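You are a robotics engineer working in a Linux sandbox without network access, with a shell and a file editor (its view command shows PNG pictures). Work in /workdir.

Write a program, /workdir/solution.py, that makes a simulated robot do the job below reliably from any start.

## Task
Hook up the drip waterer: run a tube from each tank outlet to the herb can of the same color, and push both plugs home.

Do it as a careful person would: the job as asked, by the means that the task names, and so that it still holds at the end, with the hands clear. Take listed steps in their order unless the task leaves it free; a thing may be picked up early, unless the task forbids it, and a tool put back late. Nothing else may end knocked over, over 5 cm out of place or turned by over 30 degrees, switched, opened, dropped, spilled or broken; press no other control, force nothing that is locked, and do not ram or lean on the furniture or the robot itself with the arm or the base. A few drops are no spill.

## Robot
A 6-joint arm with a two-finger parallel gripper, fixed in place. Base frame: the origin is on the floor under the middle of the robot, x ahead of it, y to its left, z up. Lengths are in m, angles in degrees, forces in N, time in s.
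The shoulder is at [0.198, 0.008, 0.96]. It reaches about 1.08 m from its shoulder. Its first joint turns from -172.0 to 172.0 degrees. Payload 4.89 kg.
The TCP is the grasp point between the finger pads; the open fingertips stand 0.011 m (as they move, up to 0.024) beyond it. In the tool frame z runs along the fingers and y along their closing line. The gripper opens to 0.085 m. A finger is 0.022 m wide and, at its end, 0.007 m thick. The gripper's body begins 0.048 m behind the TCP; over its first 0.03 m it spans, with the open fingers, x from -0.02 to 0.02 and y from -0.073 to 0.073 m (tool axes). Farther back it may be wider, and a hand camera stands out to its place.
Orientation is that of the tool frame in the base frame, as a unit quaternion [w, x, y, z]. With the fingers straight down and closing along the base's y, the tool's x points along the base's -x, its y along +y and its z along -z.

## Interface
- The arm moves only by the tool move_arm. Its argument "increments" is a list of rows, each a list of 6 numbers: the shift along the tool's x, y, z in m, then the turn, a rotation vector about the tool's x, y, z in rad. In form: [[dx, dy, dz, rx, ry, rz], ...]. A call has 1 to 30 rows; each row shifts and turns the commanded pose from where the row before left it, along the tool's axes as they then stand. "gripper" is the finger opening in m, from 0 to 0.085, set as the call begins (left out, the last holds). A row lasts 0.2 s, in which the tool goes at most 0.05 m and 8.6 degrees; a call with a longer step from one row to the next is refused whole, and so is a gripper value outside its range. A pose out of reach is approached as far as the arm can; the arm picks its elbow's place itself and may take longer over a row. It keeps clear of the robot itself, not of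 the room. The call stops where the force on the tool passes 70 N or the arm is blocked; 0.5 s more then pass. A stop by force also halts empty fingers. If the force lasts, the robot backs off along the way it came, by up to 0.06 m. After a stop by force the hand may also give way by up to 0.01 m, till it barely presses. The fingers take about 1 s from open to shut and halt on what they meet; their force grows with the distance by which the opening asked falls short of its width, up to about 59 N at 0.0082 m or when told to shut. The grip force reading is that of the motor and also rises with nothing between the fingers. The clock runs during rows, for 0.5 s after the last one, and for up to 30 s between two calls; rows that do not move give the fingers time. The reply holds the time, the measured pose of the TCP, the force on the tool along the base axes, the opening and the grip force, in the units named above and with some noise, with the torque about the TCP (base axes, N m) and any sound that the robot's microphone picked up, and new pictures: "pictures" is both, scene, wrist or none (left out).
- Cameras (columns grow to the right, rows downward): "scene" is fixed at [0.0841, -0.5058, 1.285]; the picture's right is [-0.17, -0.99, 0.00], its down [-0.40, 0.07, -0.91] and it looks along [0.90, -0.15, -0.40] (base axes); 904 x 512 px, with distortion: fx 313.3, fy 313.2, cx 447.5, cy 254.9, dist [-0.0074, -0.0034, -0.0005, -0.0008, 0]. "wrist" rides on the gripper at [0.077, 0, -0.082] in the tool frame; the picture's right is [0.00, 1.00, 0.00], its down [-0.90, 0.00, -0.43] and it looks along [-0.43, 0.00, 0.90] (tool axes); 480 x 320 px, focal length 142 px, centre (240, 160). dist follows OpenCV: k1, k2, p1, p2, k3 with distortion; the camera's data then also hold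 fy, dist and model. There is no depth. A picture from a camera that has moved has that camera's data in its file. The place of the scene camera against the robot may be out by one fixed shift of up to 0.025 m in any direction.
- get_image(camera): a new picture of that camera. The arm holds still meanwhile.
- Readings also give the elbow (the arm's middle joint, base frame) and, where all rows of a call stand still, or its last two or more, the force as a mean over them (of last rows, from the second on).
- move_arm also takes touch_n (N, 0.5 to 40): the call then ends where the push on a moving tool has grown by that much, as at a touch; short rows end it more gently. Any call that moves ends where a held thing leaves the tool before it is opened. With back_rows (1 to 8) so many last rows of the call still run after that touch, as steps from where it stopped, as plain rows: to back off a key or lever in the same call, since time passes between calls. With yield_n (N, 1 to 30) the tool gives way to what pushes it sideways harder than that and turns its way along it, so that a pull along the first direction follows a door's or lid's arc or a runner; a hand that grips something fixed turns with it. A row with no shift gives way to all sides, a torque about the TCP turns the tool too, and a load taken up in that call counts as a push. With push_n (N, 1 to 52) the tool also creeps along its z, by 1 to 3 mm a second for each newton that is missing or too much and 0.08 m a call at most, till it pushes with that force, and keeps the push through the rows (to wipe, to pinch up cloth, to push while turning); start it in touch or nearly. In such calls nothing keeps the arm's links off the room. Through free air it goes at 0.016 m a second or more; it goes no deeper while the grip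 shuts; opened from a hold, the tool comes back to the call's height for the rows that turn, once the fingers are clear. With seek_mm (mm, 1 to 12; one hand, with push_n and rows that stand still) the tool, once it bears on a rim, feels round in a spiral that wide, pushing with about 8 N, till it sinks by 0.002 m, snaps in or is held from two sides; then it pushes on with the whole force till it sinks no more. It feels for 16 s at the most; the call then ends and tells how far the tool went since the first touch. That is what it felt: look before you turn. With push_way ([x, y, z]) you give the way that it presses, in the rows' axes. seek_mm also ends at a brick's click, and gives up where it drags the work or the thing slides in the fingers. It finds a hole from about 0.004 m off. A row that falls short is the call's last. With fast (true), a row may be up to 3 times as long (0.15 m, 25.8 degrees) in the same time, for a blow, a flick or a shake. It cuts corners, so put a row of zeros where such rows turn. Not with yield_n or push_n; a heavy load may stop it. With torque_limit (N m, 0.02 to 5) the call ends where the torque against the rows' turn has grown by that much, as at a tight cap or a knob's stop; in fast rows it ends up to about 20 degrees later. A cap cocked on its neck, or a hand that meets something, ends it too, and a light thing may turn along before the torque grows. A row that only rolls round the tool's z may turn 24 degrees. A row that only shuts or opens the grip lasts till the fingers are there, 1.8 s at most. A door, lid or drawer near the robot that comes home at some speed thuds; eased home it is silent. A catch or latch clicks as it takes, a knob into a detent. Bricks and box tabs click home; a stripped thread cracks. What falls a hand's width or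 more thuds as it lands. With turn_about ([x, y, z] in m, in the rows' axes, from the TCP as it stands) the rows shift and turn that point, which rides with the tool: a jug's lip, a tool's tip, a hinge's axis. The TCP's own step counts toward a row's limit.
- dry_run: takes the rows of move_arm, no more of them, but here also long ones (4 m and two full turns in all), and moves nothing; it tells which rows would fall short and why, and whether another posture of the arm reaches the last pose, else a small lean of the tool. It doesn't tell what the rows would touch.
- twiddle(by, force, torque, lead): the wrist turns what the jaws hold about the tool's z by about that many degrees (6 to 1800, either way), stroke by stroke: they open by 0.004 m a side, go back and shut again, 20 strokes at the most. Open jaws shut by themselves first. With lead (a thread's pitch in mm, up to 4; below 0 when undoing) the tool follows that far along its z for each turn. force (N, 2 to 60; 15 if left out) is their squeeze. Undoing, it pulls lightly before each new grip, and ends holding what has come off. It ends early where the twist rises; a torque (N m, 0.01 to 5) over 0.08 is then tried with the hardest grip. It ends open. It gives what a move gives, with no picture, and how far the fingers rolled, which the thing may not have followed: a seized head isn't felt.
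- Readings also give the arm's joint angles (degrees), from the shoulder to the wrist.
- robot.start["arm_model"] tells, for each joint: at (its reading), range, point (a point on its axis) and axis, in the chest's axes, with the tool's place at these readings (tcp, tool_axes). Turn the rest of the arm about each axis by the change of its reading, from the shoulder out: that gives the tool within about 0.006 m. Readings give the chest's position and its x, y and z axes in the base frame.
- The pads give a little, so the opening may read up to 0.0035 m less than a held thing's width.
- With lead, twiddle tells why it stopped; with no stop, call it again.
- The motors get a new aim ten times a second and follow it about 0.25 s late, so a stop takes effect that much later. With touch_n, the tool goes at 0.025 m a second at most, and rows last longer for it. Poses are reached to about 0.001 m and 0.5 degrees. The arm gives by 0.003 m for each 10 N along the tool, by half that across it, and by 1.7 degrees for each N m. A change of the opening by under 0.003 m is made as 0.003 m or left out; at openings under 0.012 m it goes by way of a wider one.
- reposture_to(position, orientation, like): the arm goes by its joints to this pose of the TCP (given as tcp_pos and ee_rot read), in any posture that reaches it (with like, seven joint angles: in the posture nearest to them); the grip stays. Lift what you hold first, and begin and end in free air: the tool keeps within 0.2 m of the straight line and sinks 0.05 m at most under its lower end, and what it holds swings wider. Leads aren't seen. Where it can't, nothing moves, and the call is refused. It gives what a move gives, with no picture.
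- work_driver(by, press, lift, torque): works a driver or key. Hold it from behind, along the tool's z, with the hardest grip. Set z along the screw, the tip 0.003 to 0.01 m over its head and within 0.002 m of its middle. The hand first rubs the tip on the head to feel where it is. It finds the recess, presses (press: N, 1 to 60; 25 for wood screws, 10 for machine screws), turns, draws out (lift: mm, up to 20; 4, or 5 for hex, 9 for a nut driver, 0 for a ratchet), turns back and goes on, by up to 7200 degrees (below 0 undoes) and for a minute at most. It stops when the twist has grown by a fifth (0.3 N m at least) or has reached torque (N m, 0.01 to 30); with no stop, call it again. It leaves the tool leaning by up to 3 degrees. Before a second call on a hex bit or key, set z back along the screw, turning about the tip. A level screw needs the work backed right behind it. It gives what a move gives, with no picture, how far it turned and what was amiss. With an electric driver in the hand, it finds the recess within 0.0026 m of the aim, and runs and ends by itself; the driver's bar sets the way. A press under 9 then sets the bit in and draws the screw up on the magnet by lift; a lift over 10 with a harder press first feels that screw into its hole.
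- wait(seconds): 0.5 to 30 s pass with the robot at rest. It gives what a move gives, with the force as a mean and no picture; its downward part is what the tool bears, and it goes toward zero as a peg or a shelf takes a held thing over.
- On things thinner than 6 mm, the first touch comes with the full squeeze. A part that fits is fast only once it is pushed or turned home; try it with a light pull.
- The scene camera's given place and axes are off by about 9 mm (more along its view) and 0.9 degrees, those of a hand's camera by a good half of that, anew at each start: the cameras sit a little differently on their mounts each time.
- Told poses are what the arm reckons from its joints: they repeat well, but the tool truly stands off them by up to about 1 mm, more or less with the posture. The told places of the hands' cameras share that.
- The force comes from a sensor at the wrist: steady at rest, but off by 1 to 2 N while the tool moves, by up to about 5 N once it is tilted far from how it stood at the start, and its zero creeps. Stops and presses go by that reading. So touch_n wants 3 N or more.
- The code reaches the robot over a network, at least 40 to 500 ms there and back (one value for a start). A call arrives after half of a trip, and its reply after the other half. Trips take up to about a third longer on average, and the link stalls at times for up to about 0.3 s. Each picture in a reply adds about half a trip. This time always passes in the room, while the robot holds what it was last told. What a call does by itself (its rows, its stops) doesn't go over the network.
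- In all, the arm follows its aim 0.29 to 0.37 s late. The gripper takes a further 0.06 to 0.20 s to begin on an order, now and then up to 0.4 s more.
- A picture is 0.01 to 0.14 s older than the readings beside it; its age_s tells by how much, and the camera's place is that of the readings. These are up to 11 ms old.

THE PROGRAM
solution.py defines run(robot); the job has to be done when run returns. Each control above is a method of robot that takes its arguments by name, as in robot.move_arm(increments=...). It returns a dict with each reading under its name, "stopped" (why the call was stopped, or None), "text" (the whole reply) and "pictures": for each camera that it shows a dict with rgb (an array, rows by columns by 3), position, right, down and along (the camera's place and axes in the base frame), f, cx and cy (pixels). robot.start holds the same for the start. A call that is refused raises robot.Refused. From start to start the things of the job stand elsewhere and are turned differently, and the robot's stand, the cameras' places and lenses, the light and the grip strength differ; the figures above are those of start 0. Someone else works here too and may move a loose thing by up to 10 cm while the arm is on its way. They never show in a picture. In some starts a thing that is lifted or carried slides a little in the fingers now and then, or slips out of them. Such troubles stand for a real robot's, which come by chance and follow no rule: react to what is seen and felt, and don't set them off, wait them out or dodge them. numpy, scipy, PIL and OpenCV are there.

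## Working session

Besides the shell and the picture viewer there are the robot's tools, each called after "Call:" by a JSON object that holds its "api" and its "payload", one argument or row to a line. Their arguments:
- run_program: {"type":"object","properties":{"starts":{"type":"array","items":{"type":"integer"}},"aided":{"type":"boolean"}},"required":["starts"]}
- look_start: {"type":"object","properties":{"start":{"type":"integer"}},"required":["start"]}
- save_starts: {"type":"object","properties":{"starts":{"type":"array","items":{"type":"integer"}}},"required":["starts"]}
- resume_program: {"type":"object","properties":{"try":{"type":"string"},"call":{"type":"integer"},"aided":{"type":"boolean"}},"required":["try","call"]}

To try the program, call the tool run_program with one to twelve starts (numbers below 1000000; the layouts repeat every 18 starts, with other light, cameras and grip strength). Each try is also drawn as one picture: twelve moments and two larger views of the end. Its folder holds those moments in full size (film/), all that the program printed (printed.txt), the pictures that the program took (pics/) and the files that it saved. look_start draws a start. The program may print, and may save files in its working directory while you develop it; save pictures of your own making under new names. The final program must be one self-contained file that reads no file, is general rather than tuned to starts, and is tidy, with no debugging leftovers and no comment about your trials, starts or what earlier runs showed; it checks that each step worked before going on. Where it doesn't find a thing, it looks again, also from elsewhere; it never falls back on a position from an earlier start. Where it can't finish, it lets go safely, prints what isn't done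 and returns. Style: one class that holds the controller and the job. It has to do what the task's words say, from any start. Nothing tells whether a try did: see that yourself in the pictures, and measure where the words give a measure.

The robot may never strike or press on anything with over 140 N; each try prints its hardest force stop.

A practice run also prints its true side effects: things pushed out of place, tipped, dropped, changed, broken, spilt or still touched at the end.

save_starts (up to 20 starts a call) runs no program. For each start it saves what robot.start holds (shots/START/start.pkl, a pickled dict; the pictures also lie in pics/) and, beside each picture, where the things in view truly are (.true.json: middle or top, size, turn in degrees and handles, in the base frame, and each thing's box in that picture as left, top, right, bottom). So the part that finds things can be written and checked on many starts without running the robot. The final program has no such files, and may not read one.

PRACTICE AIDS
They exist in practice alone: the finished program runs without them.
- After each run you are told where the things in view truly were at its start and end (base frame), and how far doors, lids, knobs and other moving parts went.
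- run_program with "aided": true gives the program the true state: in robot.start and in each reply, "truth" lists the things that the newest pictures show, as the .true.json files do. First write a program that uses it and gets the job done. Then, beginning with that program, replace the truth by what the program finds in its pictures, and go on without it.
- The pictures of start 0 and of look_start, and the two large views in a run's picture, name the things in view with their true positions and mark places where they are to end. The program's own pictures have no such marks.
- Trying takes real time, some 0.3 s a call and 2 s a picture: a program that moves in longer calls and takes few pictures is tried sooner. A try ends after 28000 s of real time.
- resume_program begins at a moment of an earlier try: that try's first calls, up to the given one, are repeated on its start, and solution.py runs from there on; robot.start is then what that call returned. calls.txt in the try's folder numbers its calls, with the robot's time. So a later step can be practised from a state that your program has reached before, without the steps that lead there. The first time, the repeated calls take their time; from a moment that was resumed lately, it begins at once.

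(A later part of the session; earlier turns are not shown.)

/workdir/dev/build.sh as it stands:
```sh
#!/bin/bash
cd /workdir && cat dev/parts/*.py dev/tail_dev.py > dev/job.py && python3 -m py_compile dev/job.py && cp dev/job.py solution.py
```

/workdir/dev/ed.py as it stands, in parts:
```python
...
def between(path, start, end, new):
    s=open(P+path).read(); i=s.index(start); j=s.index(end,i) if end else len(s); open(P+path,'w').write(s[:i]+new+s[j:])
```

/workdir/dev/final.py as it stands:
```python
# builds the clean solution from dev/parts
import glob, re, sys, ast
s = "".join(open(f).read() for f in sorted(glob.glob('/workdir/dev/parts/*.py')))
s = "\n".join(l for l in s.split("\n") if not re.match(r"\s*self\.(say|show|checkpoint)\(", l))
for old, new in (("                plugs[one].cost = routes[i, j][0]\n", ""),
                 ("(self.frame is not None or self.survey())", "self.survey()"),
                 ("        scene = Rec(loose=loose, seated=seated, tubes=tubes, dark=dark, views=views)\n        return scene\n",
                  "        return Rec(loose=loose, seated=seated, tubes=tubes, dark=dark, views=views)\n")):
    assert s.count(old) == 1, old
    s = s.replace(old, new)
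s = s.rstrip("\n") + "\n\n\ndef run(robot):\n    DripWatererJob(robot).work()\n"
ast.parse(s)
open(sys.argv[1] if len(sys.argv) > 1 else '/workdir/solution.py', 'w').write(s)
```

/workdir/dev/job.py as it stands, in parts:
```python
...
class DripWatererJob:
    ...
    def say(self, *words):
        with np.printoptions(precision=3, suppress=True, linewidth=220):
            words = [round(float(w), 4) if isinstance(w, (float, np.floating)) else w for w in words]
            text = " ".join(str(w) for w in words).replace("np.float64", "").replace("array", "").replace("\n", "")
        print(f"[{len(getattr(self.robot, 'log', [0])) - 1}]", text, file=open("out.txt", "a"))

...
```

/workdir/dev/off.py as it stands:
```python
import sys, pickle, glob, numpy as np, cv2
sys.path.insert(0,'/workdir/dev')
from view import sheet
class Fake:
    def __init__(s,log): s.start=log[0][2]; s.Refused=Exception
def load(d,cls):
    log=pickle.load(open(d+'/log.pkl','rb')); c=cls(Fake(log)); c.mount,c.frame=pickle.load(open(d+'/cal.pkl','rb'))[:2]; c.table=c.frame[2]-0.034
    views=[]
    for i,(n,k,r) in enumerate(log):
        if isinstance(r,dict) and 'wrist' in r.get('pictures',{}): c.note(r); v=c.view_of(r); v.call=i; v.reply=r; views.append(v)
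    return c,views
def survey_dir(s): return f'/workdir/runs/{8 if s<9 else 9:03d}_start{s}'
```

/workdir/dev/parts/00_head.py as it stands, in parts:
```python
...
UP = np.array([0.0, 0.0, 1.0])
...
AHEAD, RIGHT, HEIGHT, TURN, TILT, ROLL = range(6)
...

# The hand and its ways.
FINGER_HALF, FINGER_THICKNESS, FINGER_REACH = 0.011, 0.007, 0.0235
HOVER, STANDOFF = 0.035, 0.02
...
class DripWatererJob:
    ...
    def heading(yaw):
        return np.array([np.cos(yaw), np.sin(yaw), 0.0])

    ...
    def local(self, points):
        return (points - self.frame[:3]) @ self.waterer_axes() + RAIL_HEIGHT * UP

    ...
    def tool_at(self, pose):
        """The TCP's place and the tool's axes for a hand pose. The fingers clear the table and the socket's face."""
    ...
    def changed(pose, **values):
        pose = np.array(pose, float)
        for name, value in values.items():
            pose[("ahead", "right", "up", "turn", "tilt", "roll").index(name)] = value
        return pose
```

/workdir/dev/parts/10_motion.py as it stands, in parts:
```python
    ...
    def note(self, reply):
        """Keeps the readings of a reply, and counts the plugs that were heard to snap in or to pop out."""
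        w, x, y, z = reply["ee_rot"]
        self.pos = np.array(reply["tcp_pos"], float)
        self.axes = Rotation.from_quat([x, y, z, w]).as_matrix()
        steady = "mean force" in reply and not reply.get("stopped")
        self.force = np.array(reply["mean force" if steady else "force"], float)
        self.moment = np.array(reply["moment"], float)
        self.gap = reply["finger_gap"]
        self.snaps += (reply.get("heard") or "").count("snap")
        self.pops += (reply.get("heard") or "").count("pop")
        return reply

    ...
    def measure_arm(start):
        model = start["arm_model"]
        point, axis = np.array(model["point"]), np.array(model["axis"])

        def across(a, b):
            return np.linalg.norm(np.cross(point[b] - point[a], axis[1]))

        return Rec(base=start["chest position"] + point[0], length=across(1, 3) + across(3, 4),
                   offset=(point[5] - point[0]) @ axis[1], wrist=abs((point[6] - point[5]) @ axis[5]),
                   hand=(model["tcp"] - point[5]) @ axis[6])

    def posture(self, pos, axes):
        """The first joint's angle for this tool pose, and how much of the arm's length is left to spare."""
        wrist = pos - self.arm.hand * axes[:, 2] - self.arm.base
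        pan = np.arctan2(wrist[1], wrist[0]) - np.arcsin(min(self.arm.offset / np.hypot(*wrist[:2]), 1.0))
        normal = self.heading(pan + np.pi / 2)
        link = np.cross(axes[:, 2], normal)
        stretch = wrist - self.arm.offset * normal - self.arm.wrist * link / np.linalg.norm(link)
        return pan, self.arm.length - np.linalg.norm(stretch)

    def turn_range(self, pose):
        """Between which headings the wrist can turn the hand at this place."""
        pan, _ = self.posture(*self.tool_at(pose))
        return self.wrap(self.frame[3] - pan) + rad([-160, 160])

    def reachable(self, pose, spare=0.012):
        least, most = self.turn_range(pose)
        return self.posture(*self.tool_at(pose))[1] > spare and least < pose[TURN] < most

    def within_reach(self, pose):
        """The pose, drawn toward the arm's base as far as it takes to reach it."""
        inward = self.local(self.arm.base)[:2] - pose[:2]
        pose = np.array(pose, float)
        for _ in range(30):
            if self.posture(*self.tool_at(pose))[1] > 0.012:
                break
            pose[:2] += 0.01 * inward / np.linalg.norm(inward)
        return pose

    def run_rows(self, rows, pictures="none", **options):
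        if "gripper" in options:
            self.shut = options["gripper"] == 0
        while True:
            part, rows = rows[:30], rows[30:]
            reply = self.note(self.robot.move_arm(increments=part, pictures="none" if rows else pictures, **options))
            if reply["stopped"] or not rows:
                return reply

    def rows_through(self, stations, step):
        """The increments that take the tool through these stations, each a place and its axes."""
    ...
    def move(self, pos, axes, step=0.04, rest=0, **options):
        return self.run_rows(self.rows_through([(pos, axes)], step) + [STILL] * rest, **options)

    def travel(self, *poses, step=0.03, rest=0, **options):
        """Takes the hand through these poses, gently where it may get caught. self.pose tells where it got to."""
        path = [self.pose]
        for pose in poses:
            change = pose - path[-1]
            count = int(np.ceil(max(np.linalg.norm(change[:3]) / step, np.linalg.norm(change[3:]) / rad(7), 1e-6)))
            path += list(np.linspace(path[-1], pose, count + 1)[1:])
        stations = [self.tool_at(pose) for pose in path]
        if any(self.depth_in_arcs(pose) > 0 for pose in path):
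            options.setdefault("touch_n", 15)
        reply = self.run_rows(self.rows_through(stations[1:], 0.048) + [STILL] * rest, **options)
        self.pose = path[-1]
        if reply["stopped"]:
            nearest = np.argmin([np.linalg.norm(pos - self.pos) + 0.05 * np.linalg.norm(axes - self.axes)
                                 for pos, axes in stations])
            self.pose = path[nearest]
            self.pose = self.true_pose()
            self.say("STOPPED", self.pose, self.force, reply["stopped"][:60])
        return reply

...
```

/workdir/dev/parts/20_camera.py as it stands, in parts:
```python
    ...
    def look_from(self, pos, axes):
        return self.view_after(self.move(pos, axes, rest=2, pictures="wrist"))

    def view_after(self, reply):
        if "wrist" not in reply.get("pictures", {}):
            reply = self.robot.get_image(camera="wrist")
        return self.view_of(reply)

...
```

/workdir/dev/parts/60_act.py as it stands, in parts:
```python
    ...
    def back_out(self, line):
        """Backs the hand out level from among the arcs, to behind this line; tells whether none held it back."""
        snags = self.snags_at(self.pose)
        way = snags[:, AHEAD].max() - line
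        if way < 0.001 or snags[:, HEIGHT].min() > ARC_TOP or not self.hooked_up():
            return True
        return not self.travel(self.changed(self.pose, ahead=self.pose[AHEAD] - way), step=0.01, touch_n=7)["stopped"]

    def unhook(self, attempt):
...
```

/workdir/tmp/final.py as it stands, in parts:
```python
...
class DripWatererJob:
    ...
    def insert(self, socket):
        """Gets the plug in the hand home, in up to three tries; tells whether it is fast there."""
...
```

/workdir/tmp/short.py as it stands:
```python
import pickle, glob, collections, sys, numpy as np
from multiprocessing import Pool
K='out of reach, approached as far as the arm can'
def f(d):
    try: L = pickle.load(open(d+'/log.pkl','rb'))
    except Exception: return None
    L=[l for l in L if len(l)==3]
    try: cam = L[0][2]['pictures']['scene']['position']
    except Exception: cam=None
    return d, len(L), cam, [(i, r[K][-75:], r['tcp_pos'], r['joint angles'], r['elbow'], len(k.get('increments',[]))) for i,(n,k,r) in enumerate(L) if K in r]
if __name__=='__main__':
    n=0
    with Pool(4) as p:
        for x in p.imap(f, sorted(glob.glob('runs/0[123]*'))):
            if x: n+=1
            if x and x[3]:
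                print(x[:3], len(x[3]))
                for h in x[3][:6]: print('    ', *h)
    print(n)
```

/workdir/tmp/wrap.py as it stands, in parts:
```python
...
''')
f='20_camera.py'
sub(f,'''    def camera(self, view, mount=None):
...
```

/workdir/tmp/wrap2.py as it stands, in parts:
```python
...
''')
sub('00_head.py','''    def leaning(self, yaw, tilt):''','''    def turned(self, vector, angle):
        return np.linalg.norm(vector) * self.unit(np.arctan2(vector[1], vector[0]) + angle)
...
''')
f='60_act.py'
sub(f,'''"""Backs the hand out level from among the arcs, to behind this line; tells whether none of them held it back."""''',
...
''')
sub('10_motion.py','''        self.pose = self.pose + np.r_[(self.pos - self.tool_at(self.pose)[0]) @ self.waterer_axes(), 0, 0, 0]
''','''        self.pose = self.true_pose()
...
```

```bash
cd /workdir && python3 - <<'E'
import sys; sys.path.insert(0,'dev'); from ed import *
sub('00_head.py', '''# The hand and its ways.
''', '''# The mast on the robot's platform (x, y), and how far from it the elbow and the wrist have to stay.
MAST = np.array([-0.107, -0.163])
ELBOW_ROOM, WRIST_ROOM = 0.095, 0.13

# The hand and its ways.
''')
sub('10_motion.py', '''        self.gap = reply["finger_gap"]
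''', '''        self.gap = reply["finger_gap"]
        self.fell_short = any(name.startswith("out of reach") for name in reply)
''')
sub('10_motion.py', 'length=across(1, 3) + across(3, 4),', 'upper=across(1, 3), fore=across(3, 4),')
between('10_motion.py', '    def posture(self', '    def turn_range', '''    def posture(self, pos, axes):
        """The first joint's angle for this tool pose, and the arm's leeway: of its length, or from the mast."""
        arm = self.arm
        wrist = pos - arm.hand * axes[:, 2] - arm.base
        pan = np.arctan2(wrist[1], wrist[0]) - np.arcsin(min(arm.offset / np.hypot(*wrist[:2]), 1.0))
        outward, normal = self.heading(pan), self.heading(pan + np.pi / 2)
        link = np.cross(axes[:, 2], normal)
        stretch = wrist - arm.offset * normal - arm.wrist * link / np.linalg.norm(link)
        length, reach = np.linalg.norm(stretch), stretch @ outward
        fold = np.arccos(min((arm.upper ** 2 + length ** 2 - arm.fore ** 2) / (2 * arm.upper * length), 1.0))
        elbow = arm.upper * np.cos(np.arctan2(stretch[2], reach) + fold)
        out, aside = np.array([outward[:2], normal[:2]]) @ (MAST - arm.base[:2])
        return pan, min(arm.upper + arm.fore - length,
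                        np.hypot(out - elbow, aside - np.clip(aside, 0, arm.offset)) - ELBOW_ROOM,
                        np.hypot(out - np.clip(out, elbow, reach), aside) - ELBOW_ROOM,
                        np.hypot(out - reach, aside) - WRIST_ROOM)

    def leeway(self, pose):
        return self.posture(*self.tool_at(pose))[1]

''')
sub('10_motion.py', 'return self.posture(*self.tool_at(pose))[1] > spare and', 'return self.leeway(pose) > spare and')
between('10_motion.py', '    def within_reach', '    def run_rows', '''    def within_reach(self, pose, spare=0.012):
        """The pose, shifted level as far as it takes for the arm to reach it."""
        pose = np.array(pose, float)
        for _ in range(30):
            leeway = self.leeway(pose)
            if leeway > spare:
                break
            slope = np.array([self.leeway(pose + 0.001 * step) - leeway for step in np.eye(6)[:2]])
            pose[:2] += 0.01 * slope / max(np.linalg.norm(slope), 1e-9)
        return pose

''')
sub('10_motion.py', '''            if reply["stopped"] or not rows:
''', '''            if self.fell_short and not reply["stopped"]:
                reply["stopped"] = "out of reach"
            if reply["stopped"] or not rows:
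''')
sub('10_motion.py', '''    def travel(self''', '''    def swing_toward(self, pos, axes):
        """Turns the arm about its base till it points the way that it does with the tool at this pose."""
        angle = self.posture(pos, axes)[0] - self.posture(self.pos, self.axes)[0]
        turns = Rotation.from_rotvec(np.linspace(0, angle, 11)[1:, None] * UP).as_matrix()
        stations = [(self.arm.base + turn @ (self.pos - self.arm.base), turn @ self.axes) for turn in turns]
        self.run_rows(self.rows_through(stations, 0.04))

    def travel(self''')
sub('10_motion.py', "path += list(np.linspace(path[-1], pose, count + 1)[1:])", "path += [self.within_reach(between, 0) for between in np.linspace(path[-1], pose, count + 1)[1:]]")
sub('20_camera.py', '''        return self.view_after(self.move(pos, axes, rest=2, pictures="wrist"))
''', '''        """The view from this tool pose. Where the robot is in its own way, the arm swings round first."""
        reply = self.move(pos, axes, rest=2, pictures="wrist")
        if self.fell_short:
            self.swing_toward(pos, axes)
            reply = self.move(pos, axes, rest=2, pictures="wrist")
        return self.view_after(reply)
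''')
E
grep -n "arm.length" -r dev/parts; python3 dev/final.py tmp/f9.py; awk 'length>120' tmp/f9.py
cat > tmp/chk.py <<'E'
import pickle, re, sys, glob, numpy as np, importlib.util, collections
from scipy.spatial.transform import Rotation
spec = importlib.util.spec_from_file_location('s', 'tmp/f9.py'); S = importlib.util.module_from_spec(spec); spec.loader.exec_module(S)
np.set_printoptions(precision=3, suppress=True, linewidth=200)
class R: pass
r = R(); r.start = pickle.load(open('shots/36/start.pkl','rb')); j = S.DripWatererJob(r)
P = pickle.load(open('runs/039_start36/probes.pkl','rb'))
b=[]
for k,(poses, text) in enumerate(P):
    m = re.search(r"\(row (\d+): ([^;]*);", text)
    if m and 'body' in m.group(2) and int(m.group(1))>3:
        i=int(m.group(1))-1; p=poses[i][0]
        if np.hypot(p[0]-.06,p[1])>.36: b.append(j.posture(*poses[i])[1])
print('leeway at first short row', np.sort(b))
for d in sorted(glob.glob('runs/029*')+glob.glob('runs/031*')+glob.glob('runs/035*')+glob.glob('runs/025*')):
    L=[l for l in pickle.load(open(d+'/log.pkl','rb')) if len(l)==3]
    j.mount, j.frame = pickle.load(open(d+'/cal.pkl','rb'))
    low=[]
    for i,(n,k,rep) in enumerate(L):
        if 'ee_rot' not in rep: continue
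        j.note(rep); pan, lee = j.posture(j.pos, j.axes)
        if lee<0.011 and (np.degrees(pan)<-95 or np.hypot(*j.pos[:2])<0.55): low.append((i, round(lee,3), j.local(j.pos).round(2).tolist()))
    if low: print(d, int(d.split('start')[1])%18, len(low), low[:7])
E
python3 tmp/chk.py 2>&1 | sed 's/np.float64//g'
```

```text
leeway at first short row [-0.029 -0.029 -0.028 -0.027 -0.027 -0.02  -0.02  -0.02  -0.02  -0.019 -0.019 -0.018 -0.018 -0.018 -0.018 -0.017 -0.017 -0.017 -0.017 -0.017 -0.016 -0.016 -0.015 -0.015 -0.015 -0.015 -0.014 -0.014
 -0.013 -0.013 -0.013 -0.013 -0.012 -0.01  -0.01  -0.01  -0.01  -0.009 -0.009 -0.009 -0.008 -0.008 -0.008 -0.008 -0.008 -0.008 -0.007 -0.007 -0.007 -0.006 -0.006 -0.006 -0.006 -0.006 -0.006 -0.005
 -0.005 -0.005 -0.005 -0.005 -0.004 -0.004 -0.004 -0.004 -0.004 -0.004 -0.003 -0.003 -0.003 -0.003 -0.003 -0.003 -0.003 -0.003 -0.003 -0.002 -0.002 -0.002 -0.002 -0.001 -0.001 -0.001 -0.001 -0.001
 -0.001 -0.001 -0.001 -0.001 -0.001 -0.001 -0.    -0.     0.     0.     0.001  0.001  0.001  0.001  0.001  0.002  0.002  0.002  0.003  0.003  0.003  0.003  0.003  0.003  0.004  0.004  0.004  0.005
  0.005  0.006  0.006  0.007  0.007  0.007  0.007  0.009  0.01   0.01   0.01   0.032  0.229]
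runs/025_start32 14 44 [(29, (-0.001), [-0.2, 0.35, 0.15]), (31, (0.003), [-0.16, 0.36, 0.17]), (67, (-0.003), [-0.21, 0.35, 0.15]), (69, (0.001), [-0.15, 0.36, 0.17]), (100, (-0.001), [-0.2, 0.35, 0.15]), (133, (-0.001), [-0.2, 0.35, 0.15]), (135, (0.002), [-0.16, 0.36, 0.17])]
runs/029_start41 5 1 [(426, (0.005), [-0.16, 0.3, 0.19])]
runs/029_start50 14 7 [(278, (0.005), [-0.23, 0.32, 0.04]), (279, (0.005), [-0.24, 0.32, 0.05]), (280, (0.005), [-0.24, 0.32, 0.03]), (281, (0.005), [-0.24, 0.32, 0.03]), (282, (0.005), [-0.24, 0.32, 0.06]), (283, (0.007), [-0.23, 0.32, 0.06]), (284, (0.005), [-0.24, 0.32, 0.17])]
runs/031_start59 5 1 [(235, (0.006), [-0.16, 0.3, 0.19])]
runs/035_start78 6 1 [(0, (0.002), [-0.35, 0.38, 0.34])]
```

```bash
cd /workdir && sed -i 's/if lee<0.011 and (np.degrees(pan)<-95 or np.hypot(\*j.pos\[:2\])<0.55)/if lee<0.03 and k.get("gripper")==0 and (np.degrees(pan)<-95 or np.hypot(*j.pos[:2])<0.55)/' tmp/chk.py && sed -i "s#glob.glob('runs/025\*')#glob.glob('runs/025*')+glob.glob('runs/021*')+glob.glob('runs/016*')#" tmp/chk.py && python3 tmp/chk.py 2>&1 | sed 's/np.float64//g' | tail -n +6; grep -n "^\[2[67][0-9]\]\|^\[28[0-9]\]\|^\[29[0-9]\]" runs/029_start50/out.txt | cut -c1-220
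```

```text
103:[270] look 7 costs [19. 18. 15. 14.] doubt [0.1 0.1 0.  0. ] top [0.034 0.017 0.007 0.006] under [((-0.05), (0.02)), ((-0.05), (0.02)), ((-0.05), (0.02)), ((0.02), (-0.05)), ((0.02), (-0.05)), ((0.02), (-0.05)), ((0.
104:[270] FINISH 3 [-0.041 -0.149] 0.0867 under 3
105:[270] LIFT [-0.104  0.085] 0.142 1.1451 to [-0.159  0.223  0.26  -1.047 -0.785  0.   ] -1.8326
106:[270] hold [-0.142 -0.047  0.008  0.884  0.     0.   ] 0.142 1.1451 0.018
107:[275]  gap 0.0032
108:[291] look 7 costs [24. 13. 14. 15.] doubt [0. 0. 0. 0.] top [0.038 0.008 0.007 0.006] under []
109:[291] FINISH 3 [-0.046 -0.028] 0.0005 under 0
110:[291]  risk 7.2602
111:[291] drag  [-0.046 -0.028] 23.2544 [ 0. -0.] -20.0 0.5331
112:[291] hold [-0.084 -0.045  0.007  0.461  0.     0.   ] 0.046 0.6719 0.018
113:[296]  gap 0.0036
```

```bash
cd /workdir && python3 - <<'E'
import sys; sys.path.insert(0,'dev'); from ed import *
sub('00_head.py', 'ELBOW_ROOM, WRIST_ROOM = 0.095, 0.13', 'ELBOW_ROOM, WRIST_ROOM = 0.1, 0.135')
sub('60_act.py', '''        return not self.travel(self.changed(self.pose, ahead=self.pose[AHEAD] - way), step=0.01, touch_n=7)["stopped"]
''', '''        reply = self.travel(self.changed(self.pose, ahead=self.pose[AHEAD] - way), step=0.01, touch_n=7)
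        return self.fell_short or not reply["stopped"]
''')
E
python3 dev/final.py tmp/f9.py; awk 'length>120' tmp/f9.py; time python3 dev/replay.py tmp/f9.py runs/029_start49 runs/029_start44 runs/029_start46 2>&1 | tail; dev/build.sh
```

```text
runs/029_start49 DIFFERS at 16 of 519 increments 0.000306008073190767
All tubes are hooked up.
runs/029_start44 same 501 501 0
All tubes are hooked up.
runs/029_start46 same 543 543 3.759665043691655e-05
real	1m43.651s
user	1m52.061s
sys	0m2.219s
```

Call:
{"api": "run_program", "payload": {
  "starts": [113,253,325,343,255,257,240,68,302,32,67,229],
  "aided": true
}}

```text
start 113: the program ran to its end; ended at 1433 s after 493 calls; force stops 0; side effects: none; picture: runs/045_start113/film.png
truly, at the start (base frame, m): drip tube middle [0.325, -0.366, 0.743]; tube plug middle [0.411, -0.43, 0.747], turned -137.0 degrees; tube plug middle [0.381, -0.458, 0.747], turned -137.0 degrees; drip tube middle [0.27, -0.397, 0.743]; tube plug middle [0.345, -0.482, 0.747], turned -149.0 degrees; tube plug middle [0.282, -0.504, 0.747], turned -159.0 degrees; drip tube middle [0.239, -0.505, 0.743]; tube plug middle [0.323, -0.571, 0.747], turned -138.0 degrees; tube plug middle [0.293, -0.599, 0.747], turned -140.0 degrees; drip tube middle [0.121, -0.53, 0.743]; tube plug middle [0.209, -0.591, 0.747], turned -136.0 degrees; tube plug middle [0.18, -0.619, 0.747], turned -136.0 degrees; drip tube middle [0.126, -0.633, 0.743]; tube plug middle [0.2, -0.71, 0.747], turned -147.0 degrees; tube plug middle [0.167, -0.732, 0.747], turned -147.0 degrees; drip tube middle [0.05, -0.808, 0.743]
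truly, at the end (base frame, m): drip tube middle [0.388, -0.52, 0.843]; tube plug middle [0.445, -0.643, 0.898], turned -137.0 degrees; tube plug middle [0.464, -0.483, 0.774], turned -134.0 degrees; drip tube middle [0.297, -0.613, 0.84]; tube plug middle [0.355, -0.734, 0.898], turned -136.0 degrees; tube plug middle [0.374, -0.573, 0.774], turned -134.0 degrees; drip tube middle [0.392, -0.539, 0.833]; tube plug middle [0.49, -0.599, 0.898], turned -135.0 degrees; tube plug middle [0.329, -0.618, 0.774], turned -135.0 degrees; drip tube middle [0.22, -0.715, 0.836]; tube plug middle [0.264, -0.825, 0.898], turned -136.0 degrees; tube plug middle [0.284, -0.664, 0.774], turned -134.0 degrees; drip tube middle [0.443, -0.481, 0.846]; tube plug middle [0.419, -0.528, 0.774], turned -135.0 degrees; tube plug middle [0.535, -0.553, 0.898], turned -134.0 degrees; drip tube middle [0.275, -0.631, 0.843]
All tubes are hooked up.

start 253: the program ran to its end; ended at 1422 s after 525 calls; force stops 0; side effects: none; picture: runs/045_start253/film.png
truly, at the start (base frame, m): drip tube middle [0.377, -0.319, 0.744]; tube plug middle [0.435, -0.407, 0.748], turned -157.0 degrees; tube plug middle [0.407, -0.422, 0.747], turned -154.0 degrees; drip tube middle [0.442, -0.399, 0.743]; tube plug middle [0.521, -0.471, 0.747], turned -144.0 degrees; tube plug middle [0.49, -0.496, 0.747], turned -143.0 degrees; drip tube middle [0.227, -0.53, 0.743]; tube plug middle [0.333, -0.537, 0.747], turned -99.0 degrees; tube plug middle [0.326, -0.576, 0.747], turned -99.0 degrees; drip tube middle [0.147, -0.563, 0.746]; tube plug middle [0.253, -0.589, 0.747], turned 82.0 degrees; tube plug middle [0.237, -0.603, 0.749], turned 56.0 degrees; drip tube middle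 [0.109, -0.607, 0.743]; tube plug middle [0.211, -0.632, 0.747], turned -119.0 degrees; tube plug middle [0.191, -0.685, 0.747], turned -124.0 degrees; drip tube middle [0.046, -0.586, 0.744]
truly, at the end (base frame, m): drip tube middle [0.414, -0.507, 0.838]; tube plug middle [0.5, -0.589, 0.898], turned -135.0 degrees; tube plug middle [0.384, -0.563, 0.774], turned -135.0 degrees; drip tube middle [0.352, -0.556, 0.841]; tube plug middle [0.41, -0.679, 0.898], turned -135.0 degrees; tube plug middle [0.429, -0.518, 0.774], turned -134.0 degrees; drip tube middle [0.275, -0.657, 0.84]; tube plug middle [0.319, -0.769, 0.898], turned -136.0 degrees; tube plug middle [0.339, -0.609, 0.774], turned -134.0 degrees; drip tube middle [0.242, -0.667, 0.848]; tube plug middle [0.364, -0.725, 0.898], turned 45.0 degrees; tube plug middle [0.203, -0.744, 0.774], turned 44.0 degrees; drip tube middle [0.174, -0.722, 0.84]; tube plug middle [0.274, -0.815, 0.898], turned -135.0 degrees; tube plug middle [0.158, -0.789, 0.774], turned -135.0 degrees; drip tube middle [0.33, -0.575, 0.843]
All tubes are hooked up.

start 325: the program ran to its end; ended at 1602 s after 582 calls; force stops 0; side effects: none; picture: runs/045_start325/film.png
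truly, at the start (base frame, m): drip tube middle [0.377, -0.319, 0.744]; tube plug middle [0.435, -0.407, 0.748], turned -157.0 degrees; tube plug middle [0.407, -0.422, 0.747], turned -154.0 degrees; drip tube middle [0.442, -0.399, 0.743]; tube plug middle [0.521, -0.471, 0.747], turned -144.0 degrees; tube plug middle [0.49, -0.496, 0.747], turned -143.0 degrees; drip tube middle [0.227, -0.53, 0.743]; tube plug middle [0.333, -0.537, 0.747], turned -99.0 degrees; tube plug middle [0.326, -0.576, 0.747], turned -99.0 degrees; drip tube middle [0.147, -0.563, 0.746]; tube plug middle [0.253, -0.589, 0.747], turned 82.0 degrees; tube plug middle [0.237, -0.603, 0.749], turned 56.0 degrees; drip tube middle [0.109, -0.607, 0.743]; tube plug middle [0.211, -0.632, 0.747], turned -119.0 degrees; tube plug middle [0.191, -0.685, 0.747], turned -124.0 degrees; drip tube middle [0.046, -0.586, 0.744]
truly, at the end (base frame, m): drip tube middle [0.414, -0.506, 0.838]; tube plug middle [0.5, -0.589, 0.898], turned -135.0 degrees; tube plug middle [0.384, -0.563, 0.774], turned -135.0 degrees; drip tube middle [0.354, -0.554, 0.843]; tube plug middle [0.41, -0.679, 0.898], turned -135.0 degrees; tube plug middle [0.429, -0.518, 0.774], turned -134.0 degrees; drip tube middle [0.275, -0.657, 0.84]; tube plug middle [0.339, -0.609, 0.774], turned -134.0 degrees; drip tube middle [0.242, -0.664, 0.849]; tube plug middle [0.203, -0.744, 0.774], turned 44.0 degrees; drip tube middle [0.174, -0.723, 0.841]; tube plug middle [0.158, -0.789, 0.774], turned -136.0 degrees; drip tube middle [0.33, -0.576, 0.845]; tube plug middle [0.294, -0.654, 0.774], turned -136.0 degrees; tube plug middle [0.455, -0.634, 0.898], turned -135.0 degrees; drip tube middle [0.169, -0.762, 0.834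]
All tubes are hooked up.

start 343: the program ran to its end; ended at 1309 s after 492 calls; force stops 0; side effects: none; picture: runs/045_start343/film.png
truly, at the start (base frame, m): drip tube middle [0.377, -0.319, 0.744]; tube plug middle [0.435, -0.407, 0.748], turned -157.0 degrees; tube plug middle [0.407, -0.422, 0.747], turned -154.0 degrees; drip tube middle [0.442, -0.399, 0.743]; tube plug middle [0.521, -0.471, 0.747], turned -144.0 degrees; tube plug middle [0.49, -0.496, 0.747], turned -143.0 degrees; drip tube middle [0.227, -0.53, 0.743]; tube plug middle [0.333, -0.537, 0.747], turned -99.0 degrees; tube plug middle [0.326, -0.576, 0.747], turned -99.0 degrees; drip tube middle [0.147, -0.563, 0.746]; tube plug middle [0.253, -0.589, 0.747], turned 82.0 degrees; tube plug middle [0.237, -0.603, 0.749], turned 56.0 degrees; drip tube middle [0.109, -0.607, 0.743]; tube plug middle [0.211, -0.632, 0.747], turned -119.0 degrees; tube plug middle [0.191, -0.685, 0.747], turned -124.0 degrees; drip tube middle [0.046, -0.586, 0.744]
truly, at the end (base frame, m): drip tube middle [0.41, -0.509, 0.837]; tube plug middle [0.5, -0.589, 0.898], turned -135.0 degrees; tube plug middle [0.384, -0.563, 0.774], turned -135.0 degrees; drip tube middle [0.353, -0.555, 0.842]; tube plug middle [0.41, -0.679, 0.898], turned -136.0 degrees; tube plug middle [0.429, -0.518, 0.774], turned -134.0 degrees; drip tube middle [0.275, -0.656, 0.84]; tube plug middle [0.319, -0.77, 0.898], turned -136.0 degrees; tube plug middle [0.339, -0.609, 0.774], turned -134.0 degrees; drip tube middle [0.243, -0.657, 0.833]; tube plug middle [0.364, -0.724, 0.898], turned -135.0 degrees; tube plug middle [0.203, -0.744, 0.774], turned -135.0 degrees; drip tube middle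 [0.175, -0.722, 0.839]; tube plug middle [0.274, -0.815, 0.898], turned -136.0 degrees; tube plug middle [0.158, -0.789, 0.774], turned -136.0 degrees; drip tube middle [0.33, -0.575, 0.844]
All tubes are hooked up.

start 255: the program ran to its end; ended at 1369 s after 489 calls; force stops 0; side effects: none; picture: runs/045_start255/film.png
truly, at the start (base frame, m): drip tube middle [0.572, -0.274, 0.743]; tube plug middle [0.642, -0.355, 0.747], turned -150.0 degrees; tube plug middle [0.608, -0.375, 0.747], turned -150.0 degrees; drip tube middle [0.47, -0.283, 0.743]; tube plug middle [0.53, -0.372, 0.747], turned -156.0 degrees; tube plug middle [0.493, -0.388, 0.747], turned -156.0 degrees; drip tube middle [0.426, -0.414, 0.743]; tube plug middle [0.52, -0.464, 0.747], turned -128.0 degrees; tube plug middle [0.496, -0.496, 0.747], turned -128.0 degrees; drip tube middle [0.359, -0.457, 0.743]; tube plug middle [0.436, -0.532, 0.747], turned -145.0 degrees; tube plug middle [0.404, -0.555, 0.747], turned -145.0 degrees; drip tube middle [0.29, -0.492, 0.743]; tube plug middle [0.339, -0.588, 0.747], turned -164.0 degrees; tube plug middle [0.3, -0.599, 0.747], turned -164.0 degrees; drip tube middle [0.164, -0.605, 0.743]
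truly, at the end (base frame, m): drip tube middle [0.494, -0.485, 0.842]; tube plug middle [0.551, -0.608, 0.898], turned -136.0 degrees; tube plug middle [0.57, -0.447, 0.774], turned -134.0 degrees; drip tube middle [0.556, -0.433, 0.838]; tube plug middle [0.641, -0.518, 0.898], turned -135.0 degrees; tube plug middle [0.525, -0.492, 0.774], turned -135.0 degrees; drip tube middle [0.416, -0.589, 0.836]; tube plug middle [0.461, -0.699, 0.898], turned -136.0 degrees; tube plug middle [0.48, -0.538, 0.774], turned -134.0 degrees; drip tube middle [0.316, -0.651, 0.84]; tube plug middle [0.415, -0.744, 0.898], turned -136.0 degrees; tube plug middle [0.299, -0.719, 0.774], turned -136.0 degrees; drip tube middle [0.471, -0.506, 0.844]; tube plug middle [0.435, -0.583, 0.774], turned -136.0 degrees; tube plug middle [0.596, -0.563, 0.898], turned -134.0 degrees; drip tube middle [0.31, -0.691, 0.833]
All tubes are hooked up.

start 257: the program ran to its end; ended at 1490 s after 485 calls; force stops 0; side effects: none; picture: runs/045_start257/film.png
truly, at the start (base frame, m): drip tube middle [0.434, -0.285, 0.743]; tube plug middle [0.484, -0.38, 0.747], turned -163.0 degrees; tube plug middle [0.446, -0.392, 0.747], turned -163.0 degrees; drip tube middle [0.325, -0.366, 0.743]; tube plug middle [0.411, -0.43, 0.747], turned -137.0 degrees; tube plug middle [0.381, -0.458, 0.747], turned -137.0 degrees; drip tube middle [0.27, -0.397, 0.743]; tube plug middle [0.345, -0.482, 0.747], turned -149.0 degrees; tube plug middle [0.282, -0.504, 0.747], turned -159.0 degrees; drip tube middle [0.239, -0.505, 0.743]; tube plug middle [0.323, -0.571, 0.747], turned -138.0 degrees; tube plug middle [0.293, -0.599, 0.747], turned -140.0 degrees; drip tube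 middle [0.121, -0.53, 0.743]; tube plug middle [0.209, -0.591, 0.747], turned -136.0 degrees; tube plug middle [0.18, -0.619, 0.747], turned -136.0 degrees; drip tube middle [0.126, -0.633, 0.743]
truly, at the end (base frame, m): drip tube middle [0.387, -0.52, 0.842]; tube plug middle [0.445, -0.644, 0.898], turned -135.0 degrees; tube plug middle [0.464, -0.483, 0.774], turned -134.0 degrees; drip tube middle [0.297, -0.612, 0.841]; tube plug middle [0.355, -0.734, 0.898], turned -136.0 degrees; tube plug middle [0.374, -0.573, 0.774], turned -134.0 degrees; drip tube middle [0.393, -0.539, 0.83]; tube plug middle [0.49, -0.598, 0.898], turned -135.0 degrees; tube plug middle [0.329, -0.618, 0.774], turned -135.0 degrees; drip tube middle [0.219, -0.715, 0.835]; tube plug middle [0.264, -0.825, 0.898], turned -136.0 degrees; tube plug middle [0.284, -0.664, 0.774], turned -134.0 degrees; drip tube middle [0.447, -0.48, 0.846]; tube plug middle [0.42, -0.528, 0.774], turned -136.0 degrees; tube plug middle [0.535, -0.553, 0.898], turned -134.0 degrees; drip tube middle [0.274, -0.632, 0.845]
All tubes are hooked up.

start 240: the program ran to its end; ended at 1625 s after 559 calls; force stops 0; side effects: none; picture: runs/045_start240/film.png
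truly, at the start (base frame, m): drip tube middle [0.69, -0.241, 0.743]; tube plug middle [0.783, -0.295, 0.747], turned -131.0 degrees; drip tube middle [0.557, -0.264, 0.743]; tube plug middle [0.625, -0.347, 0.747], turned -151.0 degrees; tube plug middle [0.59, -0.366, 0.747], turned -151.0 degrees; drip tube middle [0.497, -0.344, 0.743]; tube plug middle [0.577, -0.415, 0.747], turned -142.0 degrees; tube plug middle [0.546, -0.439, 0.747], turned -142.0 degrees; drip tube middle [0.436, -0.405, 0.743]; tube plug middle [0.508, -0.484, 0.747], turned -149.0 degrees; tube plug middle [0.474, -0.505, 0.747], turned -149.0 degrees; drip tube middle [0.325, -0.416, 0.743]; tube plug middle [0.386, -0.504, 0.747], turned -156.0 degrees; tube plug middle [0.349, -0.52, 0.747], turned -156.0 degrees; drip tube middle [0.304, -0.515, 0.743]; tube plug middle [0.389, -0.582, 0.747], turned -143.0 degrees
truly, at the end (base frame, m): drip tube middle [0.564, -0.415, 0.842]; tube plug middle [0.622, -0.538, 0.898], turned -135.0 degrees; tube plug middle [0.641, -0.377, 0.774], turned -134.0 degrees; drip tube middle [0.475, -0.506, 0.842]; tube plug middle [0.551, -0.467, 0.774], turned -134.0 degrees; drip tube middle [0.567, -0.431, 0.834]; tube plug middle [0.667, -0.492, 0.898], turned -135.0 degrees; tube plug middle [0.506, -0.512, 0.774], turned -135.0 degrees; drip tube middle [0.395, -0.608, 0.836]; tube plug middle [0.441, -0.719, 0.898], turned -136.0 degrees; tube plug middle [0.46, -0.557, 0.774], turned -134.0 degrees; drip tube middle [0.624, -0.372, 0.847]; tube plug middle [0.596, -0.422, 0.774], turned -136.0 degrees; tube plug middle [0.712, -0.447, 0.898], turned -134.0 degrees; drip tube middle [0.45, -0.528, 0.845]; tube plug middle [0.415, -0.603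, 0.774], turned -136.0 degrees
All tubes are hooked up.

start 68: the program ran to its end; ended at 1617 s after 612 calls; force stops 0; side effects: none; picture: runs/045_start68/film.png
truly, at the start (base frame, m): drip tube middle [0.732, -0.471, 0.743]; tube plug middle [0.787, -0.56, 0.747], turned -162.0 degrees; tube plug middle [0.751, -0.579, 0.747], turned -161.0 degrees; drip tube middle [0.667, -0.44, 0.744]; tube plug middle [0.682, -0.543, 0.747], turned 179.0 degrees; tube plug middle [0.661, -0.547, 0.747], turned -175.0 degrees; drip tube middle [0.531, -0.37, 0.745]; tube plug middle [0.577, -0.467, 0.747], turned -170.0 degrees; tube plug middle [0.526, -0.48, 0.747], turned -170.0 degrees; drip tube middle [0.5, -0.363, 0.745]; tube plug middle [0.464, -0.464, 0.748], turned 148.0 degrees; tube plug middle [0.431, -0.444, 0.747], turned 150.0 degrees; drip tube middle [0.351, -0.357, 0.743]; tube plug middle [0.386, -0.459, 0.747], turned -172.0 degrees; tube plug middle [0.346, -0.465, 0.747], turned -172.0 degrees; drip tube middle [0.154, -0.516, 0.743]
truly, at the end (base frame, m): drip tube middle [0.556, -0.541, 0.843]; tube plug middle [0.637, -0.57, 0.774], turned -180.0 degrees; drip tube middle [0.638, -0.551, 0.838]; tube plug middle [0.637, -0.67, 0.898], turned 180.0 degrees; tube plug middle [0.573, -0.57, 0.774], turned 179.0 degrees; drip tube middle [0.525, -0.569, 0.841]; tube plug middle [0.573, -0.669, 0.898], turned 177.0 degrees; tube plug middle [0.445, -0.57, 0.774], turned 180.0 degrees; drip tube middle [0.421, -0.537, 0.829]; tube plug middle [0.509, -0.57, 0.774], turned -179.0 degrees; tube plug middle [0.381, -0.67, 0.898], turned 179.0 degrees; drip tube middle [0.297, -0.541, 0.84]; tube plug middle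 [0.253, -0.67, 0.898], turned 179.0 degrees; tube plug middle [0.381, -0.57, 0.774], turned -179.0 degrees; drip tube middle [0.306, -0.545, 0.849]; tube plug middle [0.253, -0.57, 0.774], turned 179.0 degrees
All tubes are hooked up.

start 302: the program ran to its end; ended at 1837 s after 642 calls; force stops 0; side effects: none; picture: runs/045_start302/film.png
truly, at the start (base frame, m): drip tube middle [0.732, -0.471, 0.743]; drip tube middle [0.667, -0.44, 0.744]; tube plug middle [0.682, -0.543, 0.747], turned 179.0 degrees; tube plug middle [0.661, -0.547, 0.747], turned -175.0 degrees; drip tube middle [0.531, -0.37, 0.745]; tube plug middle [0.577, -0.467, 0.747], turned -170.0 degrees; tube plug middle [0.526, -0.48, 0.747], turned -170.0 degrees; drip tube middle [0.5, -0.363, 0.745]; tube plug middle [0.464, -0.464, 0.748], turned 148.0 degrees; tube plug middle [0.431, -0.444, 0.747], turned 150.0 degrees; drip tube middle [0.351, -0.357, 0.743]; tube plug middle [0.386, -0.459, 0.747], turned -172.0 degrees; tube plug middle [0.346, -0.465, 0.747], turned -172.0 degrees; drip tube middle [0.154, -0.516, 0.743]; tube plug middle [0.2, -0.613, 0.747], turned -165.0 degrees; tube plug middle [0.161, -0.623, 0.747], turned -165.0 degrees
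truly, at the end (base frame, m): drip tube middle [0.645, -0.557, 0.833]; tube plug middle [0.637, -0.67, 0.898], turned 180.0 degrees; tube plug middle [0.573, -0.57, 0.774], turned 180.0 degrees; drip tube middle [0.551, -0.543, 0.838]; tube plug middle [0.509, -0.67, 0.897], turned -180.0 degrees; tube plug middle [0.637, -0.57, 0.774], turned -179.0 degrees; drip tube middle [0.429, -0.542, 0.84]; tube plug middle [0.381, -0.67, 0.898], turned 180.0 degrees; tube plug middle [0.509, -0.57, 0.774], turned -179.0 degrees; drip tube middle [0.544, -0.557, 0.837]; tube plug middle [0.573, -0.67, 0.898], turned 180.0 degrees; tube plug middle [0.445, -0.57, 0.774], turned -180.0 degrees; drip tube middle [0.299, -0.542, 0.843]; tube plug middle [0.253, -0.67, 0.898], turned 179.0 degrees; tube plug middle [0.381, -0.57, 0.774], turned -179.0 degrees; drip tube middle [0.308, -0.548, 0.849]
All tubes are hooked up.

start 32: the program ran to its end; ended at 2081 s after 712 calls; force stops 0; side effects: none; picture: runs/045_start32/film.png
truly, at the start (base frame, m): drip tube middle [0.732, -0.471, 0.743]; tube plug middle [0.787, -0.56, 0.747], turned -162.0 degrees; tube plug middle [0.751, -0.579, 0.747], turned -161.0 degrees; drip tube middle [0.667, -0.44, 0.744]; tube plug middle [0.682, -0.543, 0.747], turned 179.0 degrees; tube plug middle [0.661, -0.547, 0.747], turned -175.0 degrees; drip tube middle [0.531, -0.37, 0.745]; tube plug middle [0.577, -0.467, 0.747], turned -170.0 degrees; tube plug middle [0.526, -0.48, 0.747], turned -170.0 degrees; drip tube middle [0.5, -0.363, 0.745]; tube plug middle [0.464, -0.464, 0.748], turned 148.0 degrees; tube plug middle [0.431, -0.444, 0.747], turned 150.0 degrees; drip tube middle [0.351, -0.357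, 0.743]; tube plug middle [0.386, -0.459, 0.747], turned -172.0 degrees; tube plug middle [0.346, -0.465, 0.747], turned -172.0 degrees; drip tube middle [0.154, -0.516, 0.743]
truly, at the end (base frame, m): drip tube middle [0.642, -0.554, 0.834]; tube plug middle [0.637, -0.67, 0.898], turned 180.0 degrees; tube plug middle [0.573, -0.57, 0.774], turned 179.0 degrees; drip tube middle [0.553, -0.543, 0.841]; tube plug middle [0.509, -0.67, 0.898], turned -180.0 degrees; tube plug middle [0.637, -0.57, 0.774], turned -179.0 degrees; drip tube middle [0.546, -0.555, 0.84]; tube plug middle [0.573, -0.67, 0.898], turned 179.0 degrees; tube plug middle [0.445, -0.57, 0.774], turned 179.0 degrees; drip tube middle [0.419, -0.536, 0.83]; tube plug middle [0.509, -0.57, 0.774], turned -179.0 degrees; tube plug middle [0.381, -0.67, 0.898], turned -179.0 degrees; drip tube middle [0.296, -0.542, 0.84]; tube plug middle [0.253, -0.67, 0.898], turned 180.0 degrees; tube plug middle [0.381, -0.57, 0.774], turned -179.0 degrees; drip tube middle [0.308, -0.547, 0.849]
All tubes are hooked up.

start 67: the program ran to its end; ended at 1377 s after 493 calls; force stops 0; side effects: none; picture: runs/045_start67/film.png
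truly, at the start (base frame, m): drip tube middle [0.142, 0.361, 0.743]; tube plug middle [0.094, 0.457, 0.747], turned 16.0 degrees; tube plug middle [0.132, 0.468, 0.747], turned 16.0 degrees; drip tube middle [0.144, 0.492, 0.743]; tube plug middle [0.073, 0.576, 0.747], turned 13.0 degrees; tube plug middle [0.112, 0.585, 0.747], turned 13.0 degrees; drip tube middle [0.237, 0.578, 0.743]; tube plug middle [0.145, 0.634, 0.747], turned 48.0 degrees; tube plug middle [0.172, 0.664, 0.747], turned 48.0 degrees; drip tube middle [0.34, 0.582, 0.743]; tube plug middle [0.26, 0.654, 0.747], turned 38.0 degrees; tube plug middle [0.292, 0.678, 0.747], turned 38.0 degrees; drip tube middle [0.438, 0.68, 0.743]; tube plug middle [0.334, 0.706, 0.747], turned 66.0 degrees; tube plug middle [0.35, 0.742, 0.747], turned 66.0 degrees; drip tube middle [0.355, 0.71, 0.744]
truly, at the end (base frame, m): drip tube middle [0.079, 0.576, 0.839]; tube plug middle [-0.005, 0.66, 0.898], turned 45.0 degrees; tube plug middle [0.111, 0.634, 0.774], turned 45.0 degrees; drip tube middle [0.226, 0.734, 0.826]; tube plug middle [0.157, 0.68, 0.774], turned 46.0 degrees; drip tube middle [0.138, 0.646, 0.834]; tube plug middle [0.04, 0.705, 0.898], turned 45.0 degrees; tube plug middle [0.202, 0.725, 0.774], turned 45.0 degrees; drip tube middle [0.154, 0.629, 0.832]; tube plug middle [0.066, 0.589, 0.774], turned 46.0 degrees; tube plug middle [0.086, 0.75, 0.898], turned 45.0 degrees; drip tube middle [0.32, 0.793, 0.84]; tube plug middle [0.222, 0.886, 0.898], turned 46.0 degrees; tube plug middle [0.337, 0.86, 0.774], turned 45.0 degrees; drip tube middle [0.261, 0.745, 0.85]; tube plug middle [0.292, 0.815, 0.774], turned 44.0 degrees
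All tubes are hooked up.

start 229: the program ran to its end; ended at 1263 s after 482 calls; force stops 0; side effects: none; picture: runs/045_start229/film.png
truly, at the start (base frame, m): drip tube middle [0.142, 0.361, 0.743]; tube plug middle [0.094, 0.457, 0.747], turned 16.0 degrees; tube plug middle [0.132, 0.468, 0.747], turned 16.0 degrees; drip tube middle [0.144, 0.492, 0.743]; tube plug middle [0.073, 0.576, 0.747], turned 13.0 degrees; tube plug middle [0.112, 0.585, 0.747], turned 13.0 degrees; drip tube middle [0.237, 0.578, 0.743]; tube plug middle [0.145, 0.634, 0.747], turned 48.0 degrees; tube plug middle [0.172, 0.664, 0.747], turned 48.0 degrees; drip tube middle [0.34, 0.582, 0.743]; tube plug middle [0.26, 0.654, 0.747], turned 38.0 degrees; tube plug middle [0.292, 0.678, 0.747], turned 38.0 degrees; drip tube middle [0.438, 0.68, 0.743]; tube plug middle [0.334, 0.706, 0.747], turned 66.0 degrees; tube plug middle [0.35, 0.742, 0.747], turned 66.0 degrees; drip tube middle [0.355, 0.71, 0.744]
truly, at the end (base frame, m): drip tube middle [0.078, 0.575, 0.837]; tube plug middle [-0.005, 0.659, 0.898], turned 45.0 degrees; tube plug middle [0.111, 0.634, 0.774], turned 45.0 degrees; drip tube middle [0.226, 0.734, 0.826]; tube plug middle [0.157, 0.68, 0.774], turned 46.0 degrees; drip tube middle [0.137, 0.645, 0.829]; tube plug middle [0.04, 0.705, 0.898], turned 45.0 degrees; tube plug middle [0.202, 0.725, 0.774], turned 45.0 degrees; drip tube middle [0.153, 0.629, 0.831]; tube plug middle [0.066, 0.589, 0.774], turned 45.0 degrees; tube plug middle [0.086, 0.75, 0.898], turned 45.0 degrees; drip tube middle [0.321, 0.793, 0.84]; tube plug middle [0.221, 0.886, 0.898], turned 45.0 degrees; tube plug middle [0.337, 0.86,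 0.774], turned 45.0 degrees; drip tube middle [0.266, 0.748, 0.853]; tube plug middle [0.292, 0.815, 0.774], turned 44.0 degrees
All tubes are hooked up.
```

```bash
cd /workdir; rm -rf keep/parts_v9; cp -r dev/parts keep/parts_v9; python3 dev/judge.py runs/045_* 2>&1 | tail -14; sed -i "s#runs/0\[123\]\*#runs/045*#" tmp/short.py; python3 tmp/short.py | cut -c1-200
```

```text
045_start113 calls 494 pairs seen 6 bad [] hard [] heard [] other [(1, '')]
045_start229 calls 483 pairs seen 5 bad [] hard [] heard [] other []
045_start240 calls 560 pairs seen 5 bad [] hard [] heard [] other []
045_start253 calls 526 pairs seen 5 bad [] hard [] heard [] other []
045_start255 calls 490 pairs seen 5 bad [] hard [] heard [] other []
045_start257 calls 486 pairs seen 5 bad [] hard [] heard [] other []
045_start302 calls 643 pairs seen 6 bad [] hard [] heard [] other []
045_start32 calls 713 pairs seen 5 bad [] hard [] heard [(391, 'thud')] other []
045_start325 calls 583 pairs seen 5 bad [] hard [] heard [] other [(1, '')]
045_start343 calls 493 pairs seen 5 bad [] hard [] heard [] other [(1, '')]
045_start67 calls 494 pairs seen 5 bad [] hard [] heard [] other []
045_start68 calls 613 pairs seen 5 bad [] hard [] heard [(277, 'thud')] other []
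('runs/045_start113', 494, array([ 0.3765, -0.5024,  1.4307])) 1
     1 w 1: the arm would meet the robot's body; short by 0.015 m and 2.0 degrees) [-0.169, -0.7441, 1.118] [-117.0, 41.9, 0.0, 35.8, 77.7, 90.0, -114.0] [-0.063, -0.2561, 1.276] 16
('runs/045_start325', 583, array([ 0.3849, -0.6299,  1.432 ])) 1
     1 w 1: the arm would meet the robot's body; short by 0.039 m and 5.0 degrees) [-0.2465, -0.736, 1.1202] [-122.3, 46.8, 0.0, 26.7, 73.5, 90.0, -122.3] [-0.1002, -0.2661, 1.2511] 17
('runs/045_start343', 493, array([ 0.3827, -0.5009,  1.4266])) 1
     1 w 1: the arm would meet the robot's body; short by 0.031 m and 4.0 degrees) [-0.1827, -0.7494, 1.0545] [-117.7, 42.1, 0.0, 44.9, 86.9, 90.0, -116.7] [-0.0658, -0.255, 1.2762] 15
12
```

```bash
cd /workdir && for x in "32 391" "68 277"; do set -- $x; echo == $1; awk -F'[][]' -v c=$2 '$2>c-22 && $2<c+25' runs/045_start$1/out.txt | cut -c1-230; python3 - $1 $2 <<'E'
import pickle, sys, numpy as np, importlib.util
spec = importlib.util.spec_from_file_location('s', 'tmp/f9.py'); S = importlib.util.module_from_spec(spec); spec.loader.exec_module(S)
d='runs/045_start'+sys.argv[1]; c=int(sys.argv[2]); L=pickle.load(open(d+'/log.pkl','rb'))
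class R: pass
r=R(); r.start=L[0][2]; j=S.DripWatererJob(r); j.mount,j.frame=pickle.load(open(d+'/cal.pkl','rb'))
for i in range(c-3,c+4):
    n,k,rep=L[i]; j.note(rep); print(i, len(k.get('increments',[])), {a:b for a,b in k.items() if a!='increments'}, j.local(j.pos).round(3), j.gap, rep.get('heard'), rep['stopped'])
E
done; python3 dev/judge.py runs/029_* | cut -c1-150
```

```text
== 32
[374] look 6 costs [17. 15. 18.] doubt [0.1 0.  0.1] top [0.034 0.007 0.016] under [((-0.04), (0.02)), ((-0.04), (0.02)), ((0.02), (-0.04)), ((0.02), (-0.04)), ((0.02), (-0.04))]
[385] look 7 costs [18. 11. 14. 17.] doubt [0.1 0.  0.  0.1] top [0.034 0.007 0.006 0.016] under [((-0.04), (0.02)), ((-0.29), (-0.22)), ((0.02), (-0.04)), ((0.02), (-0.04)), ((0.02), (-0.04))]
[385] FINISH 3 [-0.052 -0.141] 0.1138 under 1
[385] LIFT [-0.065  0.078] 0.142 0.851 to [-0.159  0.223  0.26  -1.047 -0.785  0.   ] -1.8326
[385] hold [-0.145 -0.034  0.008  0.752  0.     0.   ] 0.142 0.851 0.018
[390]  gap 0.0032
[406] look 7 costs [23. 13. 15.] doubt [0. 0. 0.] top [0.038 0.006 0.007] under []
388 1 {'pictures': 'none'} [-0.148 -0.037  0.043] 0.0165 None None
389 5 {'pictures': 'none', 'touch_n': 7} [-0.147 -0.037  0.026] 0.0165 None None
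390 4 {'pictures': 'none', 'gripper': 0.0} [-0.147 -0.037  0.026] 0.0032 None None
391 30 {'pictures': 'none', 'touch_n': 15} [-0.127  0.032  0.281] 0.0027 thud None
392 24 {'pictures': 'none', 'touch_n': 15} [-0.135  0.22   0.273] 0.0027 None None
393 29 {'pictures': 'none'} [-0.226  0.3    0.042] 0.0027 None None
394 1 {'pictures': 'none'} [-0.225  0.299  0.047] 0.0027 None None
== 68
[260]   pushed snap
[271] look 7 costs [21. 13. 12. 16.] doubt [0.2 0.  0.  0.2] top [0.033 0.007 0.007 0.017] under [((-0.04), (0.03)), ((-0.04), (0.03)), ((-0.29), (-0.22)), ((0.03), (-0.04)), ((0.03), (-0.04)), ((0.03), (-0.04))]
[271] FINISH 3 [-0.059 -0.143] 0.1538 under 2
[271] LIFT [-0.064  0.077] 0.142 1.0798 to [-0.159  0.223  0.26  -1.047 -0.785  0.   ] -1.8326
[271] hold [-0.147 -0.032  0.007  0.61   0.     0.   ] 0.142 1.0798 0.018
[276]  gap 0.0028
[292] look 7 costs [12. 12. 14.] doubt [0. 0. 0.] top [0.007 0.006 0.007] under [((-0.29), (-0.22))]
274 1 {'pictures': 'none'} [-0.15  -0.034  0.042] 0.0165 None None
275 5 {'pictures': 'none', 'touch_n': 7} [-0.15  -0.035  0.025] 0.0165 None None
276 4 {'pictures': 'none', 'gripper': 0.0} [-0.15  -0.035  0.025] 0.0028 None None
277 30 {'pictures': 'none', 'touch_n': 15} [-0.126  0.034  0.282] 0.0028 thud None
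278 23 {'pictures': 'none', 'touch_n': 15} [-0.133  0.219  0.274] 0.0028 None None
279 29 {'pictures': 'none'} [-0.226  0.298  0.042] 0.0028 None None
280 1 {'pictures': 'none'} [-0.226  0.299  0.046] 0.0028 None None
029_start36 calls 511 pairs seen 5 bad [] hard [] heard [] other []
029_start37 calls 524 pairs seen 5 bad [] hard [] heard [] other []
029_start40 calls 571 pairs seen 5 bad [] hard [] heard [] other []
029_start41 calls 486 pairs seen 5 bad [] hard [] heard [] other []
029_start43 calls 507 pairs seen 5 bad [] hard [] heard [] other []
029_start44 calls 502 pairs seen 5 bad [] hard [] heard [] other []
029_start46 calls 544 pairs seen 5 bad [] hard [] heard [] other []
029_start48 calls 667 pairs seen 5 bad [] hard [] heard [] other []
029_start49 calls 520 pairs seen 5 bad [] hard [] heard [] other []
029_start50 calls 541 pairs seen 5 bad [] hard [] heard [] other []
029_start52 calls 562 pairs seen 5 bad [] hard [] heard [] other []
029_start53 calls 549 pairs seen 5 bad [] hard [] heard [] other []
```

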